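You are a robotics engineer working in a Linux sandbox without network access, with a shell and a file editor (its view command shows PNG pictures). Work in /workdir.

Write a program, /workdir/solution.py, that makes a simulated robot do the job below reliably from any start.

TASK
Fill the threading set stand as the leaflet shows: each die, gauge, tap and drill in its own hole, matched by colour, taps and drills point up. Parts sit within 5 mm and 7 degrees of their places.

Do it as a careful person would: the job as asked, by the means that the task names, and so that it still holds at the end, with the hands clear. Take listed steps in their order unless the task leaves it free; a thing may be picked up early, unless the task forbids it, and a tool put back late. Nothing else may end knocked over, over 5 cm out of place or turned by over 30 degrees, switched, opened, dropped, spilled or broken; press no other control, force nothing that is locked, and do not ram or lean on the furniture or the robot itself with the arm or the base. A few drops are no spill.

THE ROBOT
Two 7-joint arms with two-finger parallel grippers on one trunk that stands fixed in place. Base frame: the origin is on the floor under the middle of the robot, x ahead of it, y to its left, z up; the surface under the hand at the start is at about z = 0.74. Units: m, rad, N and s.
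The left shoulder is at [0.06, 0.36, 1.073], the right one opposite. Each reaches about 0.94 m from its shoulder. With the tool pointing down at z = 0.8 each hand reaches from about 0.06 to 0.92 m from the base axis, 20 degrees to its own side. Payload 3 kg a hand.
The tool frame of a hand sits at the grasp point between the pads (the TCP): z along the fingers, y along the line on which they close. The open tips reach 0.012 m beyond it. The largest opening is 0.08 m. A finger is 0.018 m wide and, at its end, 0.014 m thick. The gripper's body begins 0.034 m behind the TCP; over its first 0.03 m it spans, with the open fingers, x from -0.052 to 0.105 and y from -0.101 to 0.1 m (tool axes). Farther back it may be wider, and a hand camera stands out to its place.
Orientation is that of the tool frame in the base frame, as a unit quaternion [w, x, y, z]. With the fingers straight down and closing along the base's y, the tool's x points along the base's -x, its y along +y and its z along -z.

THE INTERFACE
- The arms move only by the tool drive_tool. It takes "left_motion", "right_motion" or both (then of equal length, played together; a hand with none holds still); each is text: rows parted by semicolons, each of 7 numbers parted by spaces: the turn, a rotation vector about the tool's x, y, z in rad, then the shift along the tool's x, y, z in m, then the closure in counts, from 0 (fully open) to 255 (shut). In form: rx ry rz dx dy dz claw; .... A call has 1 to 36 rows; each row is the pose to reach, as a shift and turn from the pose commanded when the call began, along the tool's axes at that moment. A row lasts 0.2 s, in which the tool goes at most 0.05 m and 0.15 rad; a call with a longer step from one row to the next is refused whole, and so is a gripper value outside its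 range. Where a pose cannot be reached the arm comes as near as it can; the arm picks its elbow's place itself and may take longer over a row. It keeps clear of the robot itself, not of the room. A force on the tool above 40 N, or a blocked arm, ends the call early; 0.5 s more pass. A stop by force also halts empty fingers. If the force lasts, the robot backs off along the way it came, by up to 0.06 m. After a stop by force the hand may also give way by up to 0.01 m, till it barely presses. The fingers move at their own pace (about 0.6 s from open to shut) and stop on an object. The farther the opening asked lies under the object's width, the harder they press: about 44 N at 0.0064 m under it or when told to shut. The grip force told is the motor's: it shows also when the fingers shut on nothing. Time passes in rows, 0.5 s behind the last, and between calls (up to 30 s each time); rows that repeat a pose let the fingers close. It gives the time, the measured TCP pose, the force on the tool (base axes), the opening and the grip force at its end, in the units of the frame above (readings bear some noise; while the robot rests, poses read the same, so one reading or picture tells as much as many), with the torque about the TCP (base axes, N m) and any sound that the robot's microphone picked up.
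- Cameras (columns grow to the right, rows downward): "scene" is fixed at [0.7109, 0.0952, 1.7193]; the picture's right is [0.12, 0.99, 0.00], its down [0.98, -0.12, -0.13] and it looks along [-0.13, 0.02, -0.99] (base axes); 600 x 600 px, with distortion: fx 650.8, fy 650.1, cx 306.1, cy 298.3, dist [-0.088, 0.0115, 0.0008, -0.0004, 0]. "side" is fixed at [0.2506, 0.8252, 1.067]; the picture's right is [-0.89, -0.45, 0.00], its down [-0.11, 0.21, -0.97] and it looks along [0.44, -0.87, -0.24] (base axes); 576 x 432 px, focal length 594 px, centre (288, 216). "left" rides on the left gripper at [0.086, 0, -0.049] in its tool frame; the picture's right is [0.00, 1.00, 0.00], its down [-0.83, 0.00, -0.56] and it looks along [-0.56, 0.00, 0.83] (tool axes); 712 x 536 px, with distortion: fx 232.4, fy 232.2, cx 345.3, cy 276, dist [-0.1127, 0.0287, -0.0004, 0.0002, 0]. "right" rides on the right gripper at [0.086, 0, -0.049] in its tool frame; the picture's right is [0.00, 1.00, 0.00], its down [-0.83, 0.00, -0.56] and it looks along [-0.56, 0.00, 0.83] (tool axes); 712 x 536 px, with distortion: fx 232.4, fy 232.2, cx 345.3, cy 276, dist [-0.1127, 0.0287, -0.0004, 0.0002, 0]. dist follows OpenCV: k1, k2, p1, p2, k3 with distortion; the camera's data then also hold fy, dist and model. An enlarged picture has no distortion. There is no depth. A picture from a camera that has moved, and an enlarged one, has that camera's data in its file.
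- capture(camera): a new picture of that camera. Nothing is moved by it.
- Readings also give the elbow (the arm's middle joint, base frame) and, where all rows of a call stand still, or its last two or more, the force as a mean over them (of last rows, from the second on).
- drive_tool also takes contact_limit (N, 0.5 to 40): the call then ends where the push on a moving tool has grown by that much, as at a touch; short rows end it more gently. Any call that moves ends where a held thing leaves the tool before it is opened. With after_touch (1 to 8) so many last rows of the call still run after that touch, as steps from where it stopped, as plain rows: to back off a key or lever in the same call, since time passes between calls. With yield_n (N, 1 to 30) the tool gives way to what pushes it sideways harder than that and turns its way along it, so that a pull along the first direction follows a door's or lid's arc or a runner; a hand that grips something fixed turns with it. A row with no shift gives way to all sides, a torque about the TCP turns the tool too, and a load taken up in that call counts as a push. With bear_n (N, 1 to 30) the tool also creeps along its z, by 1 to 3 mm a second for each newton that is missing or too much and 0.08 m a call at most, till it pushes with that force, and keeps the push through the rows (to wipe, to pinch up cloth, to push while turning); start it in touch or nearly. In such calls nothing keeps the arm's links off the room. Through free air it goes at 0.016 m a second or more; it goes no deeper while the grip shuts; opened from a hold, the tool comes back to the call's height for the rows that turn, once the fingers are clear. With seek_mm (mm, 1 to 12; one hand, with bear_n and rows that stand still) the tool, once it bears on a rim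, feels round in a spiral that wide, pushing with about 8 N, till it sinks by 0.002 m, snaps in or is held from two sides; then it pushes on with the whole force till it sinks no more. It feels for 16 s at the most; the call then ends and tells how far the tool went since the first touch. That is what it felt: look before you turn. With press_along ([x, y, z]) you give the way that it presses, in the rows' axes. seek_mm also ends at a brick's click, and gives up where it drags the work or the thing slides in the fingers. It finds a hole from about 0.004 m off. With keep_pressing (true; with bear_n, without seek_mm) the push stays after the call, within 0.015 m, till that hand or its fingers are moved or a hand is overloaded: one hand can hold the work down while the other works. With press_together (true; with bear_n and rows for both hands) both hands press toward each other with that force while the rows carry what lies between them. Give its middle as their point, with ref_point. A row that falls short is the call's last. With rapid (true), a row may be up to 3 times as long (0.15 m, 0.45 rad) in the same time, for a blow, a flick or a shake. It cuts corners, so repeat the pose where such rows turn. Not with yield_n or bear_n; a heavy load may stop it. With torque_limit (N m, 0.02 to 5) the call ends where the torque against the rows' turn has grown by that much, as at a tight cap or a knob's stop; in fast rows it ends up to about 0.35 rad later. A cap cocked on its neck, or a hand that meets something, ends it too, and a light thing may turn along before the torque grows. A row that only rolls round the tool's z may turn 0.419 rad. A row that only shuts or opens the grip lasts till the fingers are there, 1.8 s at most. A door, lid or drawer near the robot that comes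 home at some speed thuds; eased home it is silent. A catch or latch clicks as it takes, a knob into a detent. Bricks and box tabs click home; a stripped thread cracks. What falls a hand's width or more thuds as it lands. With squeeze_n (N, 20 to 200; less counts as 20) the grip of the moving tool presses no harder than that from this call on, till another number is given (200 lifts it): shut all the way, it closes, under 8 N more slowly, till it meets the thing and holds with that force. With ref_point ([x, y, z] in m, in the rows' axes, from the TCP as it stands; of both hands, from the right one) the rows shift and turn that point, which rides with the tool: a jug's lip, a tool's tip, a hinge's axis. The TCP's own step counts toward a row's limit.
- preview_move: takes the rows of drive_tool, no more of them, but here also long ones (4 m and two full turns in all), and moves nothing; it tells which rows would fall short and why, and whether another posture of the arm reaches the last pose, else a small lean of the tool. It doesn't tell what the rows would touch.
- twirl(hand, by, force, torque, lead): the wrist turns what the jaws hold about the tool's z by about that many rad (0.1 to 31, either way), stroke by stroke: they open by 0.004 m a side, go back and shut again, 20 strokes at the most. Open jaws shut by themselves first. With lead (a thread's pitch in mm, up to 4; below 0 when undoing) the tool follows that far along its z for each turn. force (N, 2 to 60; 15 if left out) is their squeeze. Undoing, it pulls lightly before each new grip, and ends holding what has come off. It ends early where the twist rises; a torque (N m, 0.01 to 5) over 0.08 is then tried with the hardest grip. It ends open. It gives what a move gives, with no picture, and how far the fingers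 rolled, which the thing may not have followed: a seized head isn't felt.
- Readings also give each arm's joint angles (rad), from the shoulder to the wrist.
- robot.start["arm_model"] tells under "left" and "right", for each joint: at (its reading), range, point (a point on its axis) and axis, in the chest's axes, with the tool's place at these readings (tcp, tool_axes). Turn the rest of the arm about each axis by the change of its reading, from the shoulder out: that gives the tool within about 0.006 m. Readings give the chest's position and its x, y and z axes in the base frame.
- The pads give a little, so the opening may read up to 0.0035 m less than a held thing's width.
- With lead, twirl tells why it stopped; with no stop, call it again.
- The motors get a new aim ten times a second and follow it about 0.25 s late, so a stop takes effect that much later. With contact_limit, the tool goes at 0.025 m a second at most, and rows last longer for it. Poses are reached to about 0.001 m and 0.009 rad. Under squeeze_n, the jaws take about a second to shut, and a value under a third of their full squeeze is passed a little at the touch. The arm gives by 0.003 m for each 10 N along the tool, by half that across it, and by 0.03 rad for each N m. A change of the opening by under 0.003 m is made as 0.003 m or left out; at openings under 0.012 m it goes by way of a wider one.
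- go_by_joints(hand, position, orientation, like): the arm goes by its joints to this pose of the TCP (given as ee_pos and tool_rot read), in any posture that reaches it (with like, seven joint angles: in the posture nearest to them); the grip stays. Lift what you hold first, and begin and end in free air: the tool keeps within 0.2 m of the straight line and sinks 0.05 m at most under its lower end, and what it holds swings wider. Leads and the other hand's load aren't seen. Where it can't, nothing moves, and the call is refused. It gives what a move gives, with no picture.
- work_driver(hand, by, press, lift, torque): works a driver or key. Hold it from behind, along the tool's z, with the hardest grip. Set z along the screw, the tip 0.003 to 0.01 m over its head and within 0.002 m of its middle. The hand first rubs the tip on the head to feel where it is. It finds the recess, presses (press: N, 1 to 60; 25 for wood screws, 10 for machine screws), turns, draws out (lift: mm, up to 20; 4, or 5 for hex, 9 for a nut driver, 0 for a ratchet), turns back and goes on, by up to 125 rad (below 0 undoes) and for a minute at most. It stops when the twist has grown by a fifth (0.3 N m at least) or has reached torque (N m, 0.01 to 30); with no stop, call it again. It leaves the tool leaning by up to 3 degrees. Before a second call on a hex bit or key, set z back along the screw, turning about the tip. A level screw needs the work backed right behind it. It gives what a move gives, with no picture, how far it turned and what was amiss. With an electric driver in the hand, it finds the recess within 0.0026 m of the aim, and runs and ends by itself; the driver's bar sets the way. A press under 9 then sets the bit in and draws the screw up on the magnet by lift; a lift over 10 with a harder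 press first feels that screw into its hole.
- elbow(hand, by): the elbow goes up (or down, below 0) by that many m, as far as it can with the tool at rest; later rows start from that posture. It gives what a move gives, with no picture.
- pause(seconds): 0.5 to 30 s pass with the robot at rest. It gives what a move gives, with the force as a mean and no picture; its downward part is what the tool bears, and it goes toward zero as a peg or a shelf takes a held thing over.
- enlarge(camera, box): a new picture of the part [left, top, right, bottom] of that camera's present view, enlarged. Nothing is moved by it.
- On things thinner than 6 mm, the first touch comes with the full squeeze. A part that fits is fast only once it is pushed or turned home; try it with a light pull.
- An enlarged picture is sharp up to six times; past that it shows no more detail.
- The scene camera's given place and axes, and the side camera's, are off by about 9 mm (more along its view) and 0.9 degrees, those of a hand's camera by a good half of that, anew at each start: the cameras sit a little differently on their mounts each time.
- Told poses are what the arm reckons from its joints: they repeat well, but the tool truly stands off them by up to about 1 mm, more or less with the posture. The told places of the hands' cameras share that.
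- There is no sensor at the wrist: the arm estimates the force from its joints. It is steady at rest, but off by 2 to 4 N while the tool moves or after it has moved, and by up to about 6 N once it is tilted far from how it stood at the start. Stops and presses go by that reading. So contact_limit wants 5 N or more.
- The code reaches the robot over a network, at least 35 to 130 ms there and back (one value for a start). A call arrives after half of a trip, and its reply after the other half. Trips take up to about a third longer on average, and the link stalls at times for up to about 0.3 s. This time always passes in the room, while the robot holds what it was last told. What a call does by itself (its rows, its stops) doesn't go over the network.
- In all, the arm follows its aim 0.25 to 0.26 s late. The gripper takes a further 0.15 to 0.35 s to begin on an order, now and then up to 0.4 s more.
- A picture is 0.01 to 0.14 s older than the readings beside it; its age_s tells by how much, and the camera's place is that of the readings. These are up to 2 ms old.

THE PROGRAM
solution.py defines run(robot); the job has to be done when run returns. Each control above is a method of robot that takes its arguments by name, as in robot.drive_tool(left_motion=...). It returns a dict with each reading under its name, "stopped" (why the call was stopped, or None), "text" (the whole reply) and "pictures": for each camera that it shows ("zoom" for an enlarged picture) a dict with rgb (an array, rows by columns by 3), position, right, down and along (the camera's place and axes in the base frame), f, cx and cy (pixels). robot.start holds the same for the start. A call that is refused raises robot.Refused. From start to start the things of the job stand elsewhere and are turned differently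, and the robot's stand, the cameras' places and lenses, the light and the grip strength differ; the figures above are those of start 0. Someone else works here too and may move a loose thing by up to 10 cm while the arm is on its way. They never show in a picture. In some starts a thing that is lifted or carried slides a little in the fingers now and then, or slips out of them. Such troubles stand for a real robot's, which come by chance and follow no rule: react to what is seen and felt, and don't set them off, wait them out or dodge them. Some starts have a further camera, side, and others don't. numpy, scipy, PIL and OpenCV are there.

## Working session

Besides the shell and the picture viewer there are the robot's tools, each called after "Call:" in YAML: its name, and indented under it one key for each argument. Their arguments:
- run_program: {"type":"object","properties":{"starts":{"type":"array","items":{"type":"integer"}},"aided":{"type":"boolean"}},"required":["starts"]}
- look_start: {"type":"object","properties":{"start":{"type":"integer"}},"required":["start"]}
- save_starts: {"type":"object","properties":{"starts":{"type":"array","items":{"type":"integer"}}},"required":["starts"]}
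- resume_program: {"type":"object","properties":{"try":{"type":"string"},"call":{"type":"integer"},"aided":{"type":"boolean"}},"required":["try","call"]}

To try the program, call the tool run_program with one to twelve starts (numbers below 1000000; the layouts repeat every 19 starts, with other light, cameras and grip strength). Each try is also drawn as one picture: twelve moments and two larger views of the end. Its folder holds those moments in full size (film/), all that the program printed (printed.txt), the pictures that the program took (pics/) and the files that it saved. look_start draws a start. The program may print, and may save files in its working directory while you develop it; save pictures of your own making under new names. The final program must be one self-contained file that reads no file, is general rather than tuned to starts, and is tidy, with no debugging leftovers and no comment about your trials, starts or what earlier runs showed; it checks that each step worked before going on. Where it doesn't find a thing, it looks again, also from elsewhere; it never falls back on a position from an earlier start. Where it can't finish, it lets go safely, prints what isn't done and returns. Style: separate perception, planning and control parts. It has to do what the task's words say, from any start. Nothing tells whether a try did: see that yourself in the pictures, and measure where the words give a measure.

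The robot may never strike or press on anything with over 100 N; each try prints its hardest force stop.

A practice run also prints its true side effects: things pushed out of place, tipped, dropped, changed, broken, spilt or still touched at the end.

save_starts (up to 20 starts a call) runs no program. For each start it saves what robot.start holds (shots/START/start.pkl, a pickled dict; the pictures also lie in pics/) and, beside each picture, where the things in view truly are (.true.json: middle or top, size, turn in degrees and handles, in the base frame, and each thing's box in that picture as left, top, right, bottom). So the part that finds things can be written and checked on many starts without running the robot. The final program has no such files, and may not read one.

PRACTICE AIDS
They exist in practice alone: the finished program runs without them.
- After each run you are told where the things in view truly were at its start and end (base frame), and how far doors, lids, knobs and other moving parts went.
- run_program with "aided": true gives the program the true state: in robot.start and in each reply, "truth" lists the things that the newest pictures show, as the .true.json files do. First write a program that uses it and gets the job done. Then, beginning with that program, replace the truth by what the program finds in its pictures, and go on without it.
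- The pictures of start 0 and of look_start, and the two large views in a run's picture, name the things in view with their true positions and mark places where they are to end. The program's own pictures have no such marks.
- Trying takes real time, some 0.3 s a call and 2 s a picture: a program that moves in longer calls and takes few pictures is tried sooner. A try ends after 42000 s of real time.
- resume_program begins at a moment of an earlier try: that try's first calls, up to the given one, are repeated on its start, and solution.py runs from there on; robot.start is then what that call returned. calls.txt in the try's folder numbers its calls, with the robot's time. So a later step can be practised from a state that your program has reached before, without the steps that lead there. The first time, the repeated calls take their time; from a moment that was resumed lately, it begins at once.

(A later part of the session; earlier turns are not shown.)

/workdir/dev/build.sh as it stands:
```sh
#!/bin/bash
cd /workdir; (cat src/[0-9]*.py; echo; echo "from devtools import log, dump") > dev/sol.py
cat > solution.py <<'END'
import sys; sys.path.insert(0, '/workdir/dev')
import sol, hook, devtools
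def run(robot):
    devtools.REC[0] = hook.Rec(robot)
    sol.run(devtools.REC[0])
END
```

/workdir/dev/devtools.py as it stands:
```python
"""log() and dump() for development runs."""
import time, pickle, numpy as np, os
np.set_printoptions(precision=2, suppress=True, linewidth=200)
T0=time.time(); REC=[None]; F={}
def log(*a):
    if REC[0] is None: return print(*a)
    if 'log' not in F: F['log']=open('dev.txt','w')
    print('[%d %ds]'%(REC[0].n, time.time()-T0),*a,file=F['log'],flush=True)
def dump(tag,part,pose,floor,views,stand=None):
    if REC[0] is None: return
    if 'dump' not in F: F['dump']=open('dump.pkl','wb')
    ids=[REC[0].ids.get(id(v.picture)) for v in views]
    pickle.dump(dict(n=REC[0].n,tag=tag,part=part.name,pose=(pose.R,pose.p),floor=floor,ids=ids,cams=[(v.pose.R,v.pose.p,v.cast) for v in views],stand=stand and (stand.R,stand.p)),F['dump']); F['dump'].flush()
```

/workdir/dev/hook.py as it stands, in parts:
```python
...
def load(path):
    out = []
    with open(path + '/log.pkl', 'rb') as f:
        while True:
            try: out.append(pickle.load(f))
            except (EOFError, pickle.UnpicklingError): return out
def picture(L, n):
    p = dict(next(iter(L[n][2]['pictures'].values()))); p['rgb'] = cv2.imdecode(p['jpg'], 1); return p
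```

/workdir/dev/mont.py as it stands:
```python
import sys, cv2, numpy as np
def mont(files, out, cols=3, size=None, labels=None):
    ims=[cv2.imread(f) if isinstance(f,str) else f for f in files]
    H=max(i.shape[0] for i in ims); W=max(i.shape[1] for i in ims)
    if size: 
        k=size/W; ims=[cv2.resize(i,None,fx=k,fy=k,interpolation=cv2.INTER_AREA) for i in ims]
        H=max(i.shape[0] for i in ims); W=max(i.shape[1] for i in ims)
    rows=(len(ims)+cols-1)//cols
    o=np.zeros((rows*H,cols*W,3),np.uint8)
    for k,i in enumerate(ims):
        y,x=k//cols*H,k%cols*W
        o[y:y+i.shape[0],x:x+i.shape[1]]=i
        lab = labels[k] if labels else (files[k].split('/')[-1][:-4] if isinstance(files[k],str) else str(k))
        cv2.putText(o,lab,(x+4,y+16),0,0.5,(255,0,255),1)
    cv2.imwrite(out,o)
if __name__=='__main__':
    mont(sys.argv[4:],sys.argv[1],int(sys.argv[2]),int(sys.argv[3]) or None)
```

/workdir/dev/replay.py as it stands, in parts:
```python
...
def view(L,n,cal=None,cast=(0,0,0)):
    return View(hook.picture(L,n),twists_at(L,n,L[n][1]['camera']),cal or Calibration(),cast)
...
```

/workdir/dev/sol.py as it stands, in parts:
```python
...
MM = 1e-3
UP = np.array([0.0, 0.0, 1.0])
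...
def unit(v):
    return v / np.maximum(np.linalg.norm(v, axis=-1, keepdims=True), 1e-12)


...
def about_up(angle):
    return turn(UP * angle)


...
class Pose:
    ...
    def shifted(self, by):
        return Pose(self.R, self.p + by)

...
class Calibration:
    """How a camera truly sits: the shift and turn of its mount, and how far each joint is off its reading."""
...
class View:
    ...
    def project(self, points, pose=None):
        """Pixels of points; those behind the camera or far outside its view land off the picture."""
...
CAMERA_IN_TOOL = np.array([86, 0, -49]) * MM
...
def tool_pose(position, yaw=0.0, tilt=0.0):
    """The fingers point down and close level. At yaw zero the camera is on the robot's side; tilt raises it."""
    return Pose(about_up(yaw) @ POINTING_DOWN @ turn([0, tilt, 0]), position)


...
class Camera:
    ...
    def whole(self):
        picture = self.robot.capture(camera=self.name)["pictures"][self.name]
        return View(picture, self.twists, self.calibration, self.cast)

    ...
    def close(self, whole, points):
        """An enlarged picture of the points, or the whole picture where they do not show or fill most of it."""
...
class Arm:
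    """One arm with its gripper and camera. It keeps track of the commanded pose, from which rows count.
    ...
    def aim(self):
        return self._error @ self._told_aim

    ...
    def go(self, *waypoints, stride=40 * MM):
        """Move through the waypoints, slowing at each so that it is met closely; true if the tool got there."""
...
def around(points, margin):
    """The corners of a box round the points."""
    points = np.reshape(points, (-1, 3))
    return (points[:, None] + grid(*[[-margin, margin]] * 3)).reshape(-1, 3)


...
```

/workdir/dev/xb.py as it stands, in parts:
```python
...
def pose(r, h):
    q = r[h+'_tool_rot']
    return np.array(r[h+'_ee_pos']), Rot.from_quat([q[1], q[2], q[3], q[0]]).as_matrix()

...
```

```bash
cd /workdir && cut -c1-150 runs/015_start1/dev.txt
```

```text
[76 56s] mount left 4 [ 1.11 -5.54 -1.83  1.66 -0.71 -3.88] [-0.56  1.31 -2.05 -1.8   7.36  0.24  0.05] 0.24 [631.14  14.65 776.6 ] 2.9055
[76 56s] mount right 4 [ 0.46 -6.1  -4.79 -1.1   6.09  2.94] [-0.2  -0.22  1.23 -1.45 -0.98  1.46 -0.09] 0.24 [631.14  14.65 776.6 ] 2.9055
[76 63s] found 0.87 0.93 0.94 0.95 0.99 0.89 0.95 0.86 0.75 0.70 0.74 0.74 0.83 0.75 0.81 0.85
[77 70s] leg green die right 0.4 tilt 0 
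[80 73s] hover 0.95 [ 0.8   0.15  0.1  -0.17 -0.58 -0.  ]
[85 79s] grasp 0.0444 0.95 [-0.49  0.33 -0.    0.26 -2.62  0.  ]
[89 85s] high (0.94 0.94 0.3) [ 0.27  0.03  0.11  1.45 -1.35  0.  ]
[92 88s]   off [ -0.86  -0.56 -13.01] lean [-3.25 -2.71] (0.94 0.94 0.1) 9 0.2 [ 0.13 -0.04 -1.74]
[95 90s]   off [-0.13  0.2  -6.85] lean [-4.51 -2.38] (0.93 0.93 0.1) 9 0.2 [ 0.02  0.06 -2.57]
[98 93s]   off [-0.19  0.24 -3.75] lean [-3.95 -2.14] (0.94 0.94 0.1) 9 0.2 [ 0.    0.05 -1.9 ]
[100 95s] sunk green die 3.7 [-0.8 -0.8  1.8]
[104 99s] placed 0.9 [ 0.24  0.52  0.03 16.76 -3.08]
[108 102s] leg yellow die left 0.5 tilt 0 
[112 107s] hover 0.95 [ 1.01 -1.09  0.1  -0.23  0.2  -0.  ]
[117 111s] grasp 0.0242 0.88 [-0.14  0.42  0.23 -0.19 -3.46  0.  ]
[121 117s] high (0.95 0.95 0.2) [-0.07 -0.13  0.03 -0.24 -7.59  0.  ]
[124 120s]   off [  0.88   0.27 -11.49] lean [8.17 4.35] (0.95 0.95 0.1) 9 -0.0 [-0.03  0.12 -7.46]
[127 122s]   off [ 0.75  0.34 -7.19] lean [9.03 4.01] (0.94 0.94 0.1) 9 -0.1 [-0.    0.11 -7.96]
[130 125s]   off [ 0.08 -0.62 -4.04] lean [7.94 3.61] (0.94 0.94 0.1) 9 -0.1 [-0.1   0.04 -6.54]
[132 128s] sunk yellow die 2.0 [0.8 0.5 0.2]
[136 131s] placed 0.93 [  0.92  -1.85   0.04 -23.86  -9.06]
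[137 131s] leg blue die left 0.9 tilt 0 
[140 134s] hover 0.95 [-0.11  0.61  0.06 -0.15 -0.24 -0.  ]
[145 139s] grasp 0.0288 0.92 [ 0.04  0.7   0.02 -0.35 -2.59 -0.  ]
[146 141s] STOPPED left [ 0.28 -0.33  0.25 -0.05 -0.28  1.99] stopped in row 4 (left hand): the held thing left the tool; the commanded pose is now th
[146 141s] TROUBLE blue die it is no longer in the fingers
[221 197s] mount left 4 [ 1.02 -5.37 -2.02  1.5  -1.1  -3.31] [-1.74  2.19 -1.22 -2.59  7.09  0.78 -0.04] 0.16 [631.18  14.61 776.6 ] 2.9052
[221 197s] mount right 4 [ 0.43 -6.18 -4.84 -1.1   6.39  2.05] [ 0.2  -0.15  0.22 -1.57 -0.03  1.32 -0.17] 0.16 [631.18  14.61 776.6 ] 2.9052
[221 200s] found 0.79* 0.89 0.94 0.90* 0.99 0.87 0.94 0.88 0.76 0.70 0.74 0.75 0.84 0.76 0.79 0.85
[221 200s]   at blue die [595.98 237.71 766.31] [-0. -0.  1.] 0.766
[224 204s] leg blue die left 0.9 tilt 0 
[227 207s] hover 0.95 [-0.05  0.57  0.08 -0.2  -0.3  -0.  ]
[232 212s] grasp 0.0288 0.94 [-0.09  0.27  0.06 -0.8  -2.91  0.  ]
[236 218s] high (0.93 0.93 0.1) [ 0.09  0.01 -0.04 -2.7  -3.37 -0.  ]
[239 221s]   off [  2.93   1.16 -10.92] lean [ 4.02 -2.53] (0.93 0.93 0.0) 15 -0.1 [ 0.04  0.   -3.33]
[242 223s]   off [ 0.27 -0.49 -7.09] lean [ 4.09 -3.62] (0.94 0.94 0.1) 15 -0.2 [-0.02 -0.01 -2.6 ]
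[245 226s]   off [ 0.06  0.55 -3.51] lean [ 4.73 -3.52] (0.95 0.95 0.1) 13 -0.1 [-0.03 -0.06 -3.42]
[247 229s] sunk blue die 3.5 [ 0.5 -0.2 -1.7]
[251 232s] placed 0.93 [ -0.23  -0.92   0.01 -15.89 -10.16]
[252 233s] leg red die left 0.2 tilt 0 
[255 236s] hover 0.95 [-0.09  0.3   0.06 -0.55 -0.1  -0.  ]
[260 241s] grasp 0.0372 0.95 [-0.17  0.31 -0.08 -0.44 -3.15 -0.  ]
[264 247s] high (0.94 0.94 0.3) [ 0.28  0.05 -0.11  1.94 -4.42 -0.  ]
[267 249s]   off [  1.72   0.12 -11.95] lean [ 4.97 -2.98] (0.88 0.86 0.2) 14 -0.1 [ 0.27  0.03 -5.5 ]
[270 252s]   off [-0.04  0.54 -6.65] lean [ 5.61 -1.59] (0.89 0.89 0.2) 14 0.0 [ 0.21 -0.01 -6.61]
[273 255s]   off [ 0.07  0.46 -3.65] lean [ 5.5  -2.14] (0.92 0.92 0.2) 14 -0.0 [ 0.21 -0.02 -6.29]
[275 258s] sunk red die 4.2 [-0.9 -0.4 -0.5]
[279 261s] placed 0.93 [-0.07 -0.16  0.03 -9.76 -5.92]
[282 269s] leg red gauge right 1.3 tilt 9 
[286 273s] hover 0.99 [  0.97  -0.77   0.03  -1.12  -1.28 -24.16]
[291 278s] grasp 0.0161 0.99 [-0.81  0.38  0.16 -0.24 10.   -3.59]
[296 286s] high (0.98 0.98 0.1) [-0.65  0.11  0.03  1.17 13.67 18.2 ]
[300 290s]   off [ -1.65  -0.95 -12.11] lean [ 8.45 -1.98] (0.98 0.98 0.1) 16 -0.3 [-0.46  0.1  10.65]
[304 293s]   off [-0.54  0.09 -7.16] lean [ 6.84 -1.7 ] (0.98 0.98 0.2) 16 -0.2 [-0.41  0.14  8.82]
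[308 296s]   off [-0.48  0.32 -3.58] lean [ 8.48 -0.14] (0.98 0.98 0.1) 16 -0.0 [-0.5   0.1  10.06]
[310 300s] sunk red gauge 19.2 [ 0.2 -0.3  2.3]
[314 304s] placed 0.94 [ -0.91  -3.85   0.08 -70.41  28.63]
[315 304s] leg blue gauge right 0.7 tilt -10 
[318 306s] hover 0.94 [ 0.52  0.41  0.08  0.56  1.82 72.37]
[323 311s] grasp 0.0141 0.94 [-0.97  0.66 -0.26  4.16  2.11 -3.74]
[328 318s] high (0.93 0.93 0.2) [-0.43  0.16  0.12  2.11 13.91 -0.14]
[332 322s]   off [ -0.89   0.27 -12.42] lean [5.24 7.03] (0.93 0.93 0.2) 15 -0.2 [-0.36 -0.1  10.69]
[336 325s]   off [-0.83 -0.12 -7.05] lean [4.59 8.53] (0.93 0.93 0.2) 15 -0.2 [-0.39 -0.12 11.06]
[340 328s]   off [ 0.21 -0.18 -3.45] lean [3.12 7.79] (0.93 0.93 0.2) 15 -0.1 [-0.25 -0.11  9.2 ]
[342 333s] sunk blue gauge 19.5 [0.3 0.1 3.1]
[346 336s] placed 0.82 [-1.86  2.27 -0.04 18.87 12.1 ]
[349 339s] leg green gauge left 0.8 tilt 0 
[352 342s] hover 0.97 [ -0.25   0.66  -0.03  -0.7    1.7  -11.69]
[357 347s] grasp 0.02 0.97 [-0.79  0.41 -0.12 -1.05  4.43  5.99]
[362 354s] high (0.98 0.98 0.2) [ -0.44  -0.07  -0.14   0.24  12.01 -16.71]
[366 358s]   off [  6.04   1.14 -11.81] lean [-13.2  -19.59] (0.98 0.98 0.2) 11 -0.2 [-0.52 -0.13 13.36]
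[370 362s]   off [ 0.61  0.   -7.11] lean [2.05 1.64] (0.98 0.98 0.3) 11 -0.0 [-0.49 -0.14 13.54]
[374 365s]   off [ 0.05  0.36 -3.33] lean [0.53 0.84] (0.98 0.98 0.2) 11 -0.1 [-0.6  -0.14 15.02]
[376 369s] sunk green gauge 20.4 [-1.2 -0.5 -0.6]
[380 372s] placed 0.98 [-2.52  3.36 -0.01 56.32 43.72]
[381 373s] leg yellow gauge left 0.6 tilt 0 
[384 375s] hover 0.99 [-0.29 -0.43  0.04  1.35 -0.06 16.92]
[389 380s] grasp 0.0121 0.97 [-0.95  0.29  0.07 -0.84  2.2  14.98]
[394 387s] high (0.97 0.97 0.3) [-1.04  0.17  0.07  3.87 16.92  2.75]
[398 391s]   off [  5.18   2.19 -10.74] lean [ -9.6  -14.09] (0.96 0.96 0.2) 15 0.1 [-0.76  0.04 13.21]
[402 395s]   off [-0.17  0.28 -7.08] lean [-2.52  6.08] (0.97 0.97 0.2) 14 -0.1 [-0.87  0.05 15.25]
[406 398s]   off [-0.16  0.47 -4.08] lean [-0.92  5.81] (0.97 0.97 0.2) 12 -0.2 [-0.78  0.04 13.7 ]
[408 401s] sunk yellow gauge 1.3 [0.6 0.8 0.4]
[412 405s]   off [ 0.22 -0.03 -6.88] lean [4.47 8.05] (0.97 0.97 0.6) 14 -0.2 [-0.33 -0.59  7.9 ]
[416 408s]   off [ 0.04 -0.1  -3.55] lean [3.35 8.18] (0.97 0.97 0.6) 11 0.0 [-0.39 -0.58  9.22]
[418 411s] sunk yellow gauge 0.2 [-0.4  0.7 -0.3]
[422 414s]   off [ 0.15 -1.07 -5.54] lean [1.46 6.83] (0.98 0.97 0.7) 13 0.0 [-0.62 -0.64 11.18]
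[426 418s]   off [ 0.1  -1.01 -4.35] lean [2.28 8.1 ] (0.97 0.97 0.7) 12 -0.1 [-0.54 -0.65 10.27]
[428 421s] sunk yellow gauge 0.9 [ 1.7  0.8 -1.7]
[432 425s]   off [ 0.6  -1.29 -6.08] lean [-13.57   3.44] (0.96 0.97 1.1) SLID 14 -0.3 [-0.53 -1.45 26.89]
[436 429s]   off [ 0.1   0.54 -3.42] lean [-11.48  -2.62] (0.97 0.97 0.3) 11 -0.2 [ 0.06 -0.11  4.68]
[438 432s] sunk yellow gauge -1.3 [ 0.6  0.5 -0.2]
[442 435s]   off [-0.15  0.69 -6.51] lean [-20.2   -6.54] (0.97 0.97 0.6) 13 -0.1 [-0.77  0.57 14.23]
[446 439s]   off [ 1.    0.37 -3.47] lean [ 5.67 -4.73] (0.96 0.96 0.6) 12 -0.1 [-0.71  0.57 13.13]
[448 441s] sunk yellow gauge 1.6 [-0.5  0.6 -1.7]
[452 445s]   off [ 0.08 -0.36 -6.07] lean [12.03 -0.94] (0.96 0.96 0.2) 14 -0.0 [-0.18 -0.14  5.86]
[456 448s]   off [-0.11 -0.5  -3.77] lean [5.64 5.14] (0.96 0.97 0.2) 12 -0.1 [-0.06 -0.17  5.16]
[458 451s] sunk yellow gauge -0.6 [ 0.2 -0.1  0.1]
[462 455s]   off [-0.47  0.53 -6.51] lean [-0.75  3.76] (0.97 0.97 0.1) 12 -0.2 [-0.55  0.13 11.65]
[466 458s]   off [ 0.05 -1.34 -3.59] lean [0.25 3.4 ] (0.97 0.97 0.3) 12 -0.3 [-0.43  0.25 10.69]
[468 463s] sunk yellow gauge 19.3 [ 0.2 -0.1  0.5]
[472 467s] placed 0.94 [-1.36  5.07  0.2  92.27 38.34]
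[472 467s] TROUBLE yellow gauge it is not seen where it was put
[548 521s] mount left 4 [ 1.13 -5.21 -1.94  1.88 -1.36 -2.67] [-1.3   3.06 -1.32 -3.02  7.56 -0.05 -0.25] 0.27 [631.29  14.1  776.6 ] 2.9043
[548 521s] mount right 4 [ 0.67 -6.23 -4.88 -1.42  5.4   2.5 ] [-0.64 -0.37  0.59 -1.52 -0.42  2.16 -0.07] 0.27 [631.29  14.1  776.6 ] 2.9043
[548 524s] found 0.81* 0.88* 0.89* 0.89* 0.98* 0.71* 0.89* 0.91* 0.75 0.70 0.73 0.76 0.83 0.76 0.81 0.85
[548 524s]   at yellow gauge [713.98  -5.52 755.45] [0.04 0.02 1.  ] 0.776
[548 524s]   at green gauge [547.32  35.42 755.81] [0.01 0.01 1.  ] 0.776
[548 524s]   at blue gauge [661.88   8.51 755.67] [-0.04  0.02  1.  ] 0.776
[551 533s] leg blue tap left 1.4 tilt 0 
[554 536s] hover 0.82 [ 0.05  1.16  0.01 -0.03  0.04 -0.  ]
[559 540s] grasp 0.0095 0.85 [-0.27  0.18 -0.02 -0.63 -1.41 -0.  ]
[564 548s] high (0.86 0.85 0.2) [ 0.22  0.11 -0.12 -0.28 -5.51 -0.  ]
[568 551s]   off [ -1.75   0.07 -15.94] lean [16.48 -4.03] (0.85 0.85 0.3) 16 -0.4 [ 0.53 -0.1  -8.74]
[572 555s]   off [-0.67 -0.28 -7.64] lean [-5.79  3.69] (0.82 0.83 0.2) 16 -0.5 [ 0.23 -0.07 -5.22]
[576 558s]   off [-0.53 -0.12 -3.28] lean [-3.62  3.84] (0.82 0.82 0.3) 16 -0.5 [ 0.37 -0.19 -7.27]
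[578 562s] sunk blue tap 17.7 [0.7 0.2 0.6]
[582 566s]   off [ 0.38  0.21 -1.25] lean [-2.62  6.51] (0.83 0.83 0.4) 16 -0.5 [ 0.43 -0.3  -7.85]
[586 569s]   off [-0.25 -0.84 -3.83] lean [-6.35  5.43] (0.83 0.83 0.2) 16 -0.4 [ 0.15 -0.13 -4.26]
[588 573s] sunk blue tap 22.2 [ 0.2 -0.1  0.7]
[592 579s] placed 0.79 [  0.15  -0.39  -0.   -24.86   7.26]
[595 582s] leg green tap right 0.8 tilt 0 
[598 585s] hover 0.82 [ 0.11  0.51  0.03 -0.19  0.24  0.  ]
[603 589s] grasp 0.0158 0.84 [ 0.28  0.71  0.15 -1.44  1.04  0.  ]
[608 595s] high (0.82 0.80 0.3) [-0.26 -0.09  0.13  0.05  0.82 -0.  ]
[612 598s]   off [ -0.4   -0.08 -11.78] lean [ 1.36 -4.16] (0.87 0.85 0.4) 15 -0.0 [-0.49  0.14  3.18]
[616 601s]   off [-0.66 -0.11 -6.53] lean [-2.36 -1.01] (0.86 0.85 0.1) 14 0.2 [-0.08 -0.05 -1.06]
[620 604s]   off [ 0.65 -0.04 -3.39] lean [-4.87 -0.49] (0.85 0.84 0.2) 14 0.1 [ 0.18 -0.21 -4.22]
[622 608s] sunk green tap 22.9 [-0.3 -0.3  2.6]
[626 613s] placed 0.8 [ 0.2  -0.13  0.01 -6.17  3.26]
[627 614s] leg yellow tap right 1.2 tilt 0 
[630 616s] hover 0.81 [ 0.69  0.14  0.01 -0.06 -0.04  0.  ]
[635 621s] grasp 0.0079 0.85 [-0.02  0.71  0.08  0.66  0.55  0.  ]
[640 627s] high (0.83 0.82 0.0) [-0.06 -0.22 -0.   -7.11  1.65 -0.  ]
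[644 630s]   off [  0.1    0.32 -12.35] lean [ 2.93 10.39] (0.84 0.83 0.1) 15 -0.2 [-0.12  0.06  2.89]
[648 633s]   off [-0.06  0.38 -7.  ] lean [ 2.91 12.29] (0.84 0.84 0.1) 14 0.0 [-0.06  0.07  2.12]
[652 636s]   off [-0.13 -0.29 -3.52] lean [ 4.52 -1.2 ] (0.84 0.85 0.1) 15 0.0 [-0.14  0.11  2.89]
[654 640s] sunk yellow tap 21.5 [ 0.1 -1.5  3.3]
[658 645s] placed 0.76 [  0.14   0.98   0.    15.74 -14.2 ]
[661 648s] leg red tap left 1.0 tilt 0 
[665 652s] hover 0.79 [-0.36  0.38  0.01 -0.02 -0.05  0.  ]
[670 657s] grasp 0.0117 0.24 [-0.41  0.58 -0.07 -1.87 -0.52 -0.  ]
[675 664s] high (0.85 0.85 1.0) SLID [  1.23  -0.41   0.42  -0.67 -15.33  -0.  ]
[679 668s]   off [ -1.03   0.56 -11.76] lean [11.29 -0.91] (0.86 0.85 0.6) 14 -0.6 [-0.86 -0.21  9.18]
[683 671s]   off [-0.1  -0.15 -6.52] lean [13.71  2.78] (0.87 0.85 0.6) 14 -0.2 [-0.6  -0.35  5.78]
[687 675s]   off [-0.57  0.58 -3.8 ] lean [1.11 0.92] (0.88 0.87 0.6) 14 -0.4 [-0.7  -0.31  6.55]
[689 678s] sunk red tap 22.5 [ 1.1 -0.9  1.1]
[693 684s] placed 0.84 [ 0.2   0.06  0.01 -5.12 -1.43]
[697 693s] leg blue drill right 0.0 tilt 0 
[700 696s] hover 0.66 [-0.26  0.11 -0.01 -0.21 -0.57  0.  ]
[705 700s] grasp 0.0084 0.71 [ 0.21  0.34  0.08 -2.68  0.49  0.  ]
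[710 706s] high (0.75 0.75 0.2) [-0.06  0.13  0.12  0.75 -0.08  0.  ]
[714 709s]   off [  0.64  -0.09 -10.69] lean [-0.51  2.72] (0.77 0.77 0.2) 15 -0.0 [ 0.31 -0.01 -4.64]
[718 713s]   off [ 0.18  0.33 -6.68] lean [0.27 1.74] (0.78 0.78 0.3) 12 0.1 [ 0.17 -0.03 -3.43]
[722 716s]   off [ 0.1   0.29 -3.13] lean [-1.37  2.26] (0.77 0.79 0.4) 12 -0.0 [ 0.33 -0.12 -5.11]
[724 720s] sunk blue drill 24.0 [-0.1 -0.7  2.9]
[728 726s] placed 0.82 [-0.45 -0.24  0.01 -0.07 -1.25]
[729 727s] leg red drill right 0.0 tilt 0 
[732 729s] hover 0.63 [-0.26  0.55  0.02  0.03  0.39 -0.  ]
[737 733s] grasp 0.0101 0.69 [-0.03 -0.46  0.1  -7.83  0.57  0.  ]
[742 739s] high (0.79 0.79 0.1) [-0.05 -0.07  0.04 -0.09 -0.86 -0.  ]
[746 743s]   off [  2.51   0.77 -12.09] lean [ 2.97 -3.8 ] (0.77 0.77 0.4) 14 -0.2 [ 0.07  0.1  -1.62]
[750 747s]   off [ 0.13  0.63 -7.  ] lean [ 3.58 -2.51] (0.76 0.76 0.3) 14 0.1 [ 0.01  0.11 -1.3 ]
[754 750s]   off [ 0.3  -0.22 -3.56] lean [ 2.38 -3.56] (0.75 0.75 0.3) 14 0.2 [ 0.18  0.11 -2.5 ]
[756 753s] sunk red drill 21.9 [-0.7 -0.3  1.5]
[760 760s] placed 0.8 [-0.39 -0.74 -0.   -0.52  0.38]
[763 763s] leg green drill left 0.1 tilt 0 
[766 766s] hover 0.79 [ 0.15  1.2   0.03 -0.24  1.14  0.  ]
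[771 770s] grasp 0.0141 0.82 [-0.23  0.4  -0.09 -2.35 -1.11 -0.  ]
[776 776s] high (0.67 0.69 0.3) WIDE 0.70 [ 0.29  0.13 -0.21  0.55 -2.91 -0.  ]
[780 780s]   off [  0.33  -0.32 -11.84] lean [ 1.95 -1.76] (0.67 0.69 0.3) 15 -0.1 [ 0.15 -0.24 -1.91]
[784 783s]   off [ 0.29 -0.41 -7.1 ] lean [ 1.94 -0.43] (0.66 0.69 0.5) 16 -0.2 [ 0.1  -0.51 -2.15]
[788 787s]   off [ 0.25 -0.12 -3.16] lean [ 2.93 -0.17] (0.66 0.68 0.4) 15 -0.2 [ 0.39 -0.24 -3.48]
[790 790s] sunk green drill 22.5 [ 0.9 -0.2  0.7]
[794 797s] placed 0.73 [  0.11  -0.55  -0.02 -30.72   0.77]
[795 797s] leg yellow drill left 0.7 tilt 0 
[798 800s] hover 0.82 [ 0.09  0.96  0.01 -0.41  0.66 -0.  ]
[803 805s] grasp 0.0066 0.87 [-0.11  0.21 -0.04  0.48 -2.61 -0.  ]
[808 811s] high (0.89 0.88 0.3) [ 0.33 -0.08 -0.26 -1.82 -6.38 -0.  ]
[812 815s]   off [  0.06   1.02 -12.45] lean [3.68 1.45] (0.82 0.81 0.3) WIDE 0.81 12 -0.2 [ 0.28 -0.21 -4.77]
[816 818s]   off [ 0.07  0.14 -7.01] lean [5.52 2.54] (0.82 0.81 0.3) 12 -0.3 [ 0.44 -0.18 -6.98]
[820 822s]   off [ 0.12  0.16 -3.47] lean [4.66 2.21] (0.82 0.80 0.3) 12 -0.2 [ 0.36 -0.2  -6.35]
[822 825s] sunk yellow drill 21.9 [-0.2 -0.2  1.3]
[826 831s] placed 0.83 [ -0.32   0.16   0.   -13.92  -2.31]
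[902 884s] mount left 4 [ 0.13 -5.31 -2.05  1.84  1.69 -6.45] [-0.82  1.95 -0.83 -1.91  6.91 -0.23  0.16] 0.26 [631.2   13.84 776.6 ] 2.9081
[902 884s] mount right 4 [-0.6  -6.46 -4.7  -2.34  8.67 -0.43] [-0.18 -0.36 -0.45 -1.43 -0.3   1.77 -0.6 ] 0.26 [631.2   13.84 776.6 ] 2.9081
[902 887s] found 0.82* 0.88* 0.90* 0.88* 0.98* 0.76* 0.87* 0.92* 0.60* 0.64* 0.70* 0.75* 0.73* 0.60* 0.63* 0.62*
```

View /workdir/runs/015_start1/film.png

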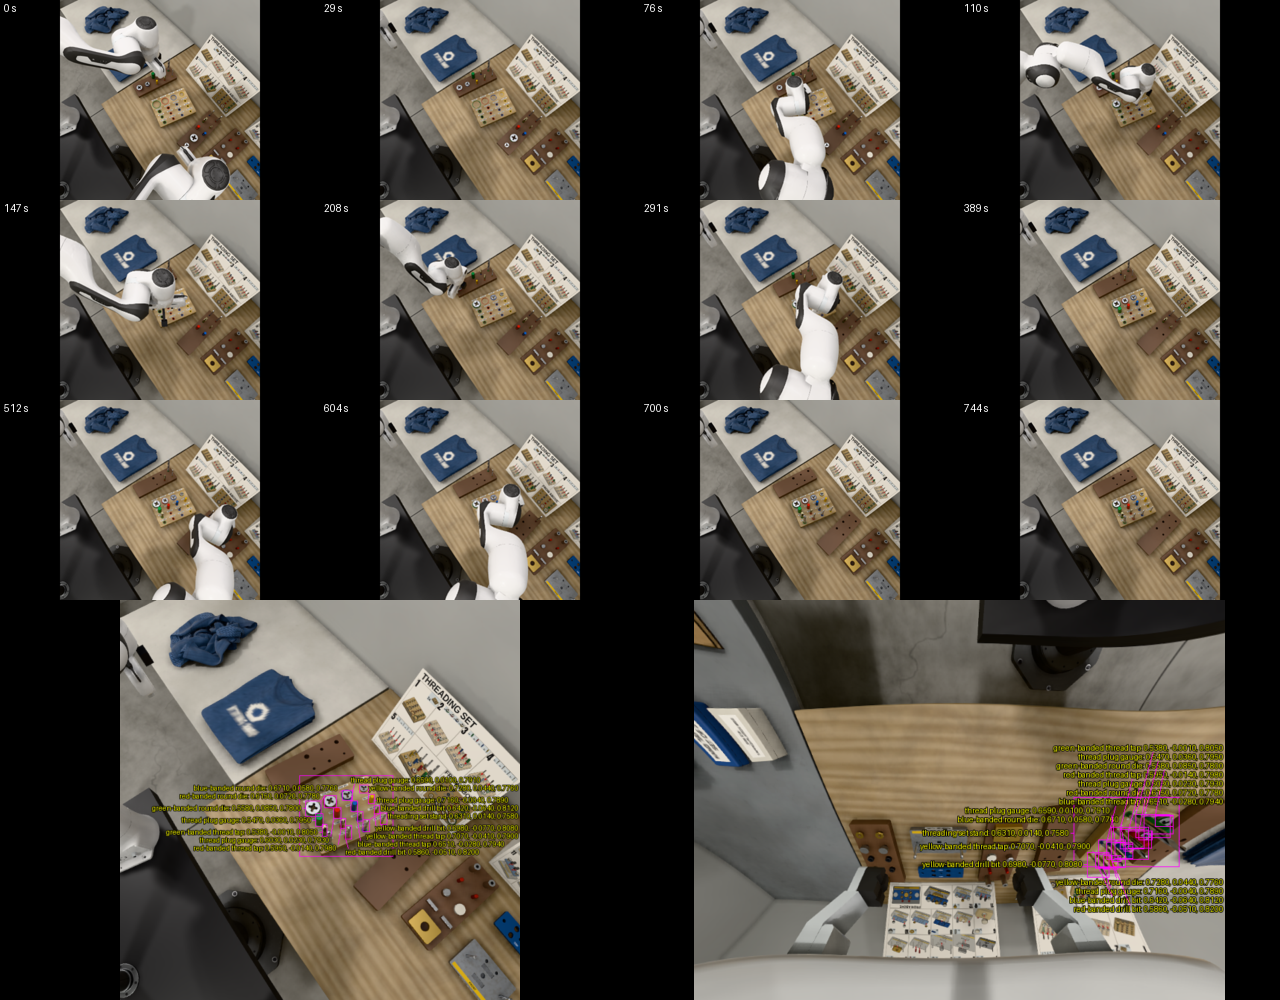

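```bash
cd /workdir/dev && python3 dv.py 015_start1 389 406 472 670 380
```

```text
(no output)
```

View /workdir/v/a.png

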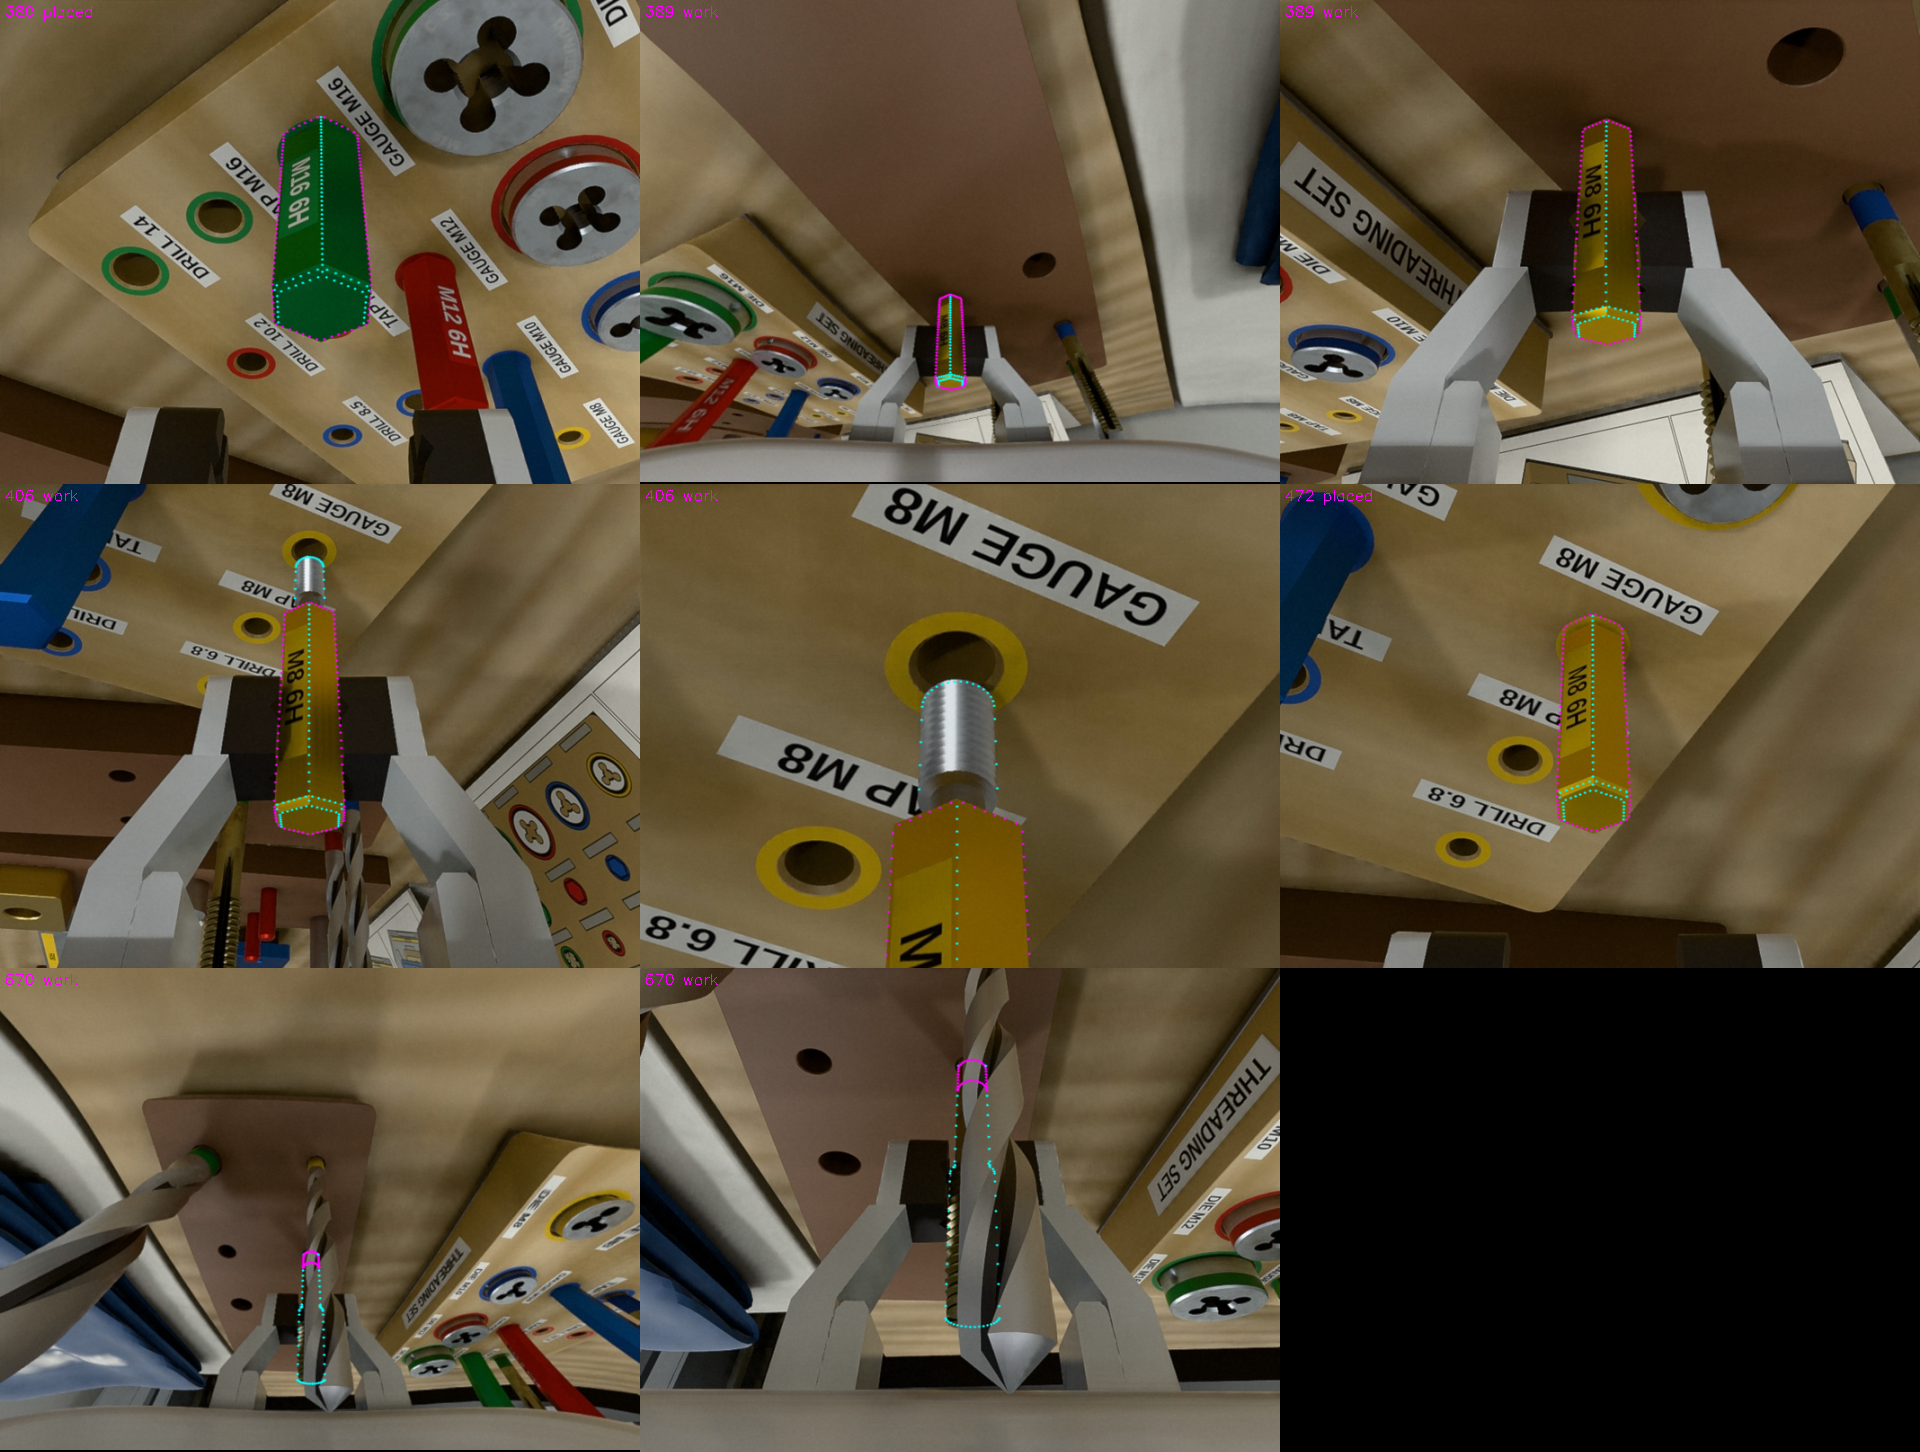

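```bash
cd /workdir && cat > solution.py <<'EOF'
import sys; sys.path.insert(0, '/workdir/dev')
import sol, hook, devtools
from sol import *
def run(robot):
    robot = devtools.REC[0] = hook.Rec(robot)
    L, R = Arm(robot, 'left'), Arm(robot, 'right')
    L.claw = 255
    L.go(L.aim.shifted(UP * 0.2))
    L.go(tool_pose([0.55, 0.1, 1.05], -np.pi / 2 + 0.3))
    target = L.aim.p - UP * 0.03
    for dz in (0, -0.02):
        t = tool_pose([0, 0, 0], np.pi / 2 - 0.3, -0.6)
        d = about_up(np.pi / 2 - 0.3)[:, 0]
        t = t.shifted(target - d * 0.19 + UP * dz - t(CAMERA_IN_TOOL))
        print(R.go(t), R.aim.p, L.aim.p)
        w = R.camera.whole()
        R.camera.close(w, around(target, 0.045))
EOF
grep -n "^39[0-9] " runs/015_start1/calls.txt | cut -c1-120 | head; head -3 runs/015_start1/calls.txt | cut -c1-150
```

```text
390:390 334.4 s drive_tool
391:391 337.1 s drive_tool
392:392 337.2 s capture
393:393 337.3 s enlarge
394:394 337.4 s enlarge
395:395 338.9 s drive_tool
396:396 338.9 s capture
397:397 339.1 s enlarge
398:398 339.2 s enlarge
399:399 340.6 s drive_tool
1 3.4 s drive_tool
2 4.9 s go_by_joints
3 7.3 s drive_tool
```

Call:
resume_program:
  try: "015_start1"
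  call: 395

```text
start 1: the program ran to its end; ended at 349 s after 8 calls; force stops 0; side effects: set gauge is still touched; picture: runs/016_start1/film.png
truly, at the start (base frame, m): threading set stand middle [0.631, 0.014, 0.758], turned 167.0 degrees; yellow-banded round die middle [0.551, -0.219, 0.77], turned -84.0 degrees; thread plug gauge middle [0.649, 0.203, 0.779], turned -98.0 degrees; yellow-banded thread tap middle [0.727, -0.225, 0.78], turned -84.0 degrees; yellow-banded drill bit middle [0.764, 0.188, 0.798], turned -98.0 degrees; blue-banded round die middle [0.595, 0.237, 0.771], turned -98.0 degrees; thread plug gauge middle [0.669, -0.232, 0.781], turned -84.0 degrees; blue-banded thread tap middle [0.713, 0.247, 0.784], turned -98.0 degrees; blue-banded drill bit middle [0.778, -0.167, 0.802], turned -84.0 degrees; red-banded round die middle [0.537, 0.245, 0.773], turned -98.0 degrees; thread plug gauge middle [0.663, -0.18, 0.783], turned -84.0 degrees; red-banded thread tap middle [0.706, 0.196, 0.788], turned -98.0 degrees; red-banded drill bit middle [0.784, -0.219, 0.81], turned -84.0 degrees; green-banded round die middle [0.608, -0.212, 0.775], turned -84.0 degrees; thread plug gauge middle [0.656, 0.255, 0.785], turned -98.0 degrees; green-banded thread tap middle [0.721, -0.174, 0.795], turned -84.0 degrees
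truly, at the end (base frame, m): threading set stand middle [0.631, 0.014, 0.758], turned 167.0 degrees; yellow-banded round die middle [0.728, 0.044, 0.776], turned -32.0 degrees; thread plug gauge middle [0.55, 0.098, 1.028], turned -133.0 degrees; yellow-banded thread tap middle [0.727, -0.225, 0.78], turned -84.0 degrees; yellow-banded drill bit middle [0.762, 0.186, 0.798], turned -97.0 degrees; blue-banded round die middle [0.671, 0.058, 0.776], turned -135.0 degrees; thread plug gauge middle [0.659, 0.01, 0.791], turned 5.0 degrees; blue-banded thread tap middle [0.711, 0.245, 0.784], turned -97.0 degrees; blue-banded drill bit middle [0.778, -0.167, 0.802], turned -84.0 degrees; red-banded round die middle [0.615, 0.072, 0.778], turned -79.0 degrees; thread plug gauge middle [0.603, 0.023, 0.793], turned -160.0 degrees; red-banded thread tap middle [0.705, 0.193, 0.788], turned -97.0 degrees; red-banded drill bit middle [0.784, -0.219, 0.81], turned -84.0 degrees; green-banded round die middle [0.558, 0.085, 0.78], turned 17.0 degrees; thread plug gauge middle [0.547, 0.036, 0.795], turned -111.0 degrees; green-banded thread tap middle [0.721, -0.174, 0.795], turned -84.0 degrees
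True [0.52 0.01 1.03] [0.55 0.1  1.05]
True [0.52 0.01 1.01] [0.55 0.1  1.05]
```

```bash
cd /workdir/dev && bash build.sh && cat > t34.py <<'EOF'
from replay import *
import dv
from mont import mont
L=hook.load('/workdir/runs/016_start1'); print([(n,l[0]) for n,l in enumerate(L)])
ns=[n for n,l in enumerate(L) if l[0]=='enlarge']
ims=[cv2.resize(hook.picture(L,n)['rgb'][:,:,::-1],None,fx=1.4,fy=1.4) for n in ns]
mont(ims,'/workdir/v/a.png',2,None,['']*len(ims))
EOF
python3 t34.py
```

```text
[(0, 'start'), (1, 'drive_tool'), (2, 'drive_tool'), (3, 'drive_tool'), (4, 'capture'), (5, 'enlarge'), (6, 'drive_tool'), (7, 'capture'), (8, 'enlarge')]
```

View /workdir/v/a.png

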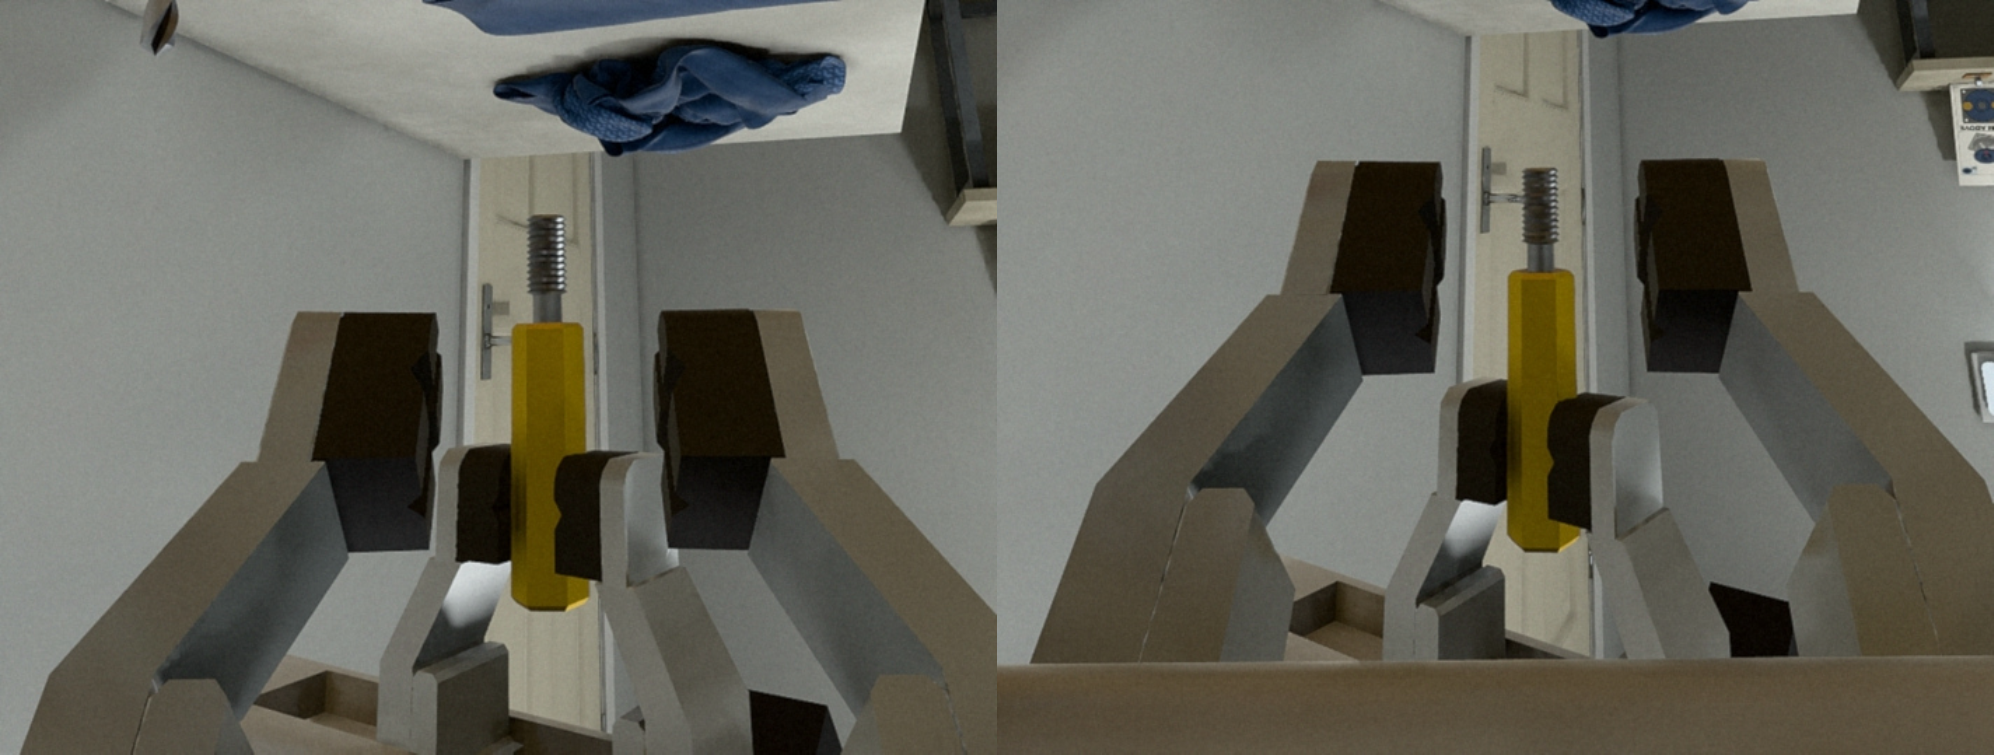

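```bash
cd /workdir/dev && cat > t35.py <<'EOF'
from replay import *
import dv
from mont import mont
L=hook.load('/workdir/runs/016_start1')
cal=Calibration(np.array([0.46,-6.1,-4.79,-1.1,6.09,2.94])*1e-3,np.array([-0.2,-0.22,1.23,-1.45,-0.98,1.46,-0.09])*1e-3)
ims=[]
for n in (5,8):
    v=view(L,n,cal); c=np.array([0.55,0.098,1.028]); d=unit((c-v.pose.p)*[1,1,0]); s=np.cross(UP,d)
    zs=np.arange(42,-42,-0.1)*MM; ys=np.arange(-16,16,0.1)*MM
    px=v.project(c+zs[:,None,None]*UP+ys[None,:,None]*s).astype(np.float32)
    im=cv2.remap(v.rgb[:,:,::-1].copy(),px,None,cv2.INTER_CUBIC)
    for k in range(0,len(zs),10):
        cv2.line(im,(0,k),(30 if k%50==20 else 12,k),(0,0,255),1)
        if k%50==20: cv2.putText(im,'%d'%round(zs[k]*1000),(32,k+4),0,0.4,(0,0,255))
    print(v.pose.p-c); ims.append(cv2.resize(im,None,fx=1.6,fy=1.6))
mont(ims,'/workdir/v/a.png',2,None,['']*len(ims))
EOF
python3 t35.py
```

```text
[-0.06 -0.19 -0.01]
[-0.06 -0.19 -0.03]
```

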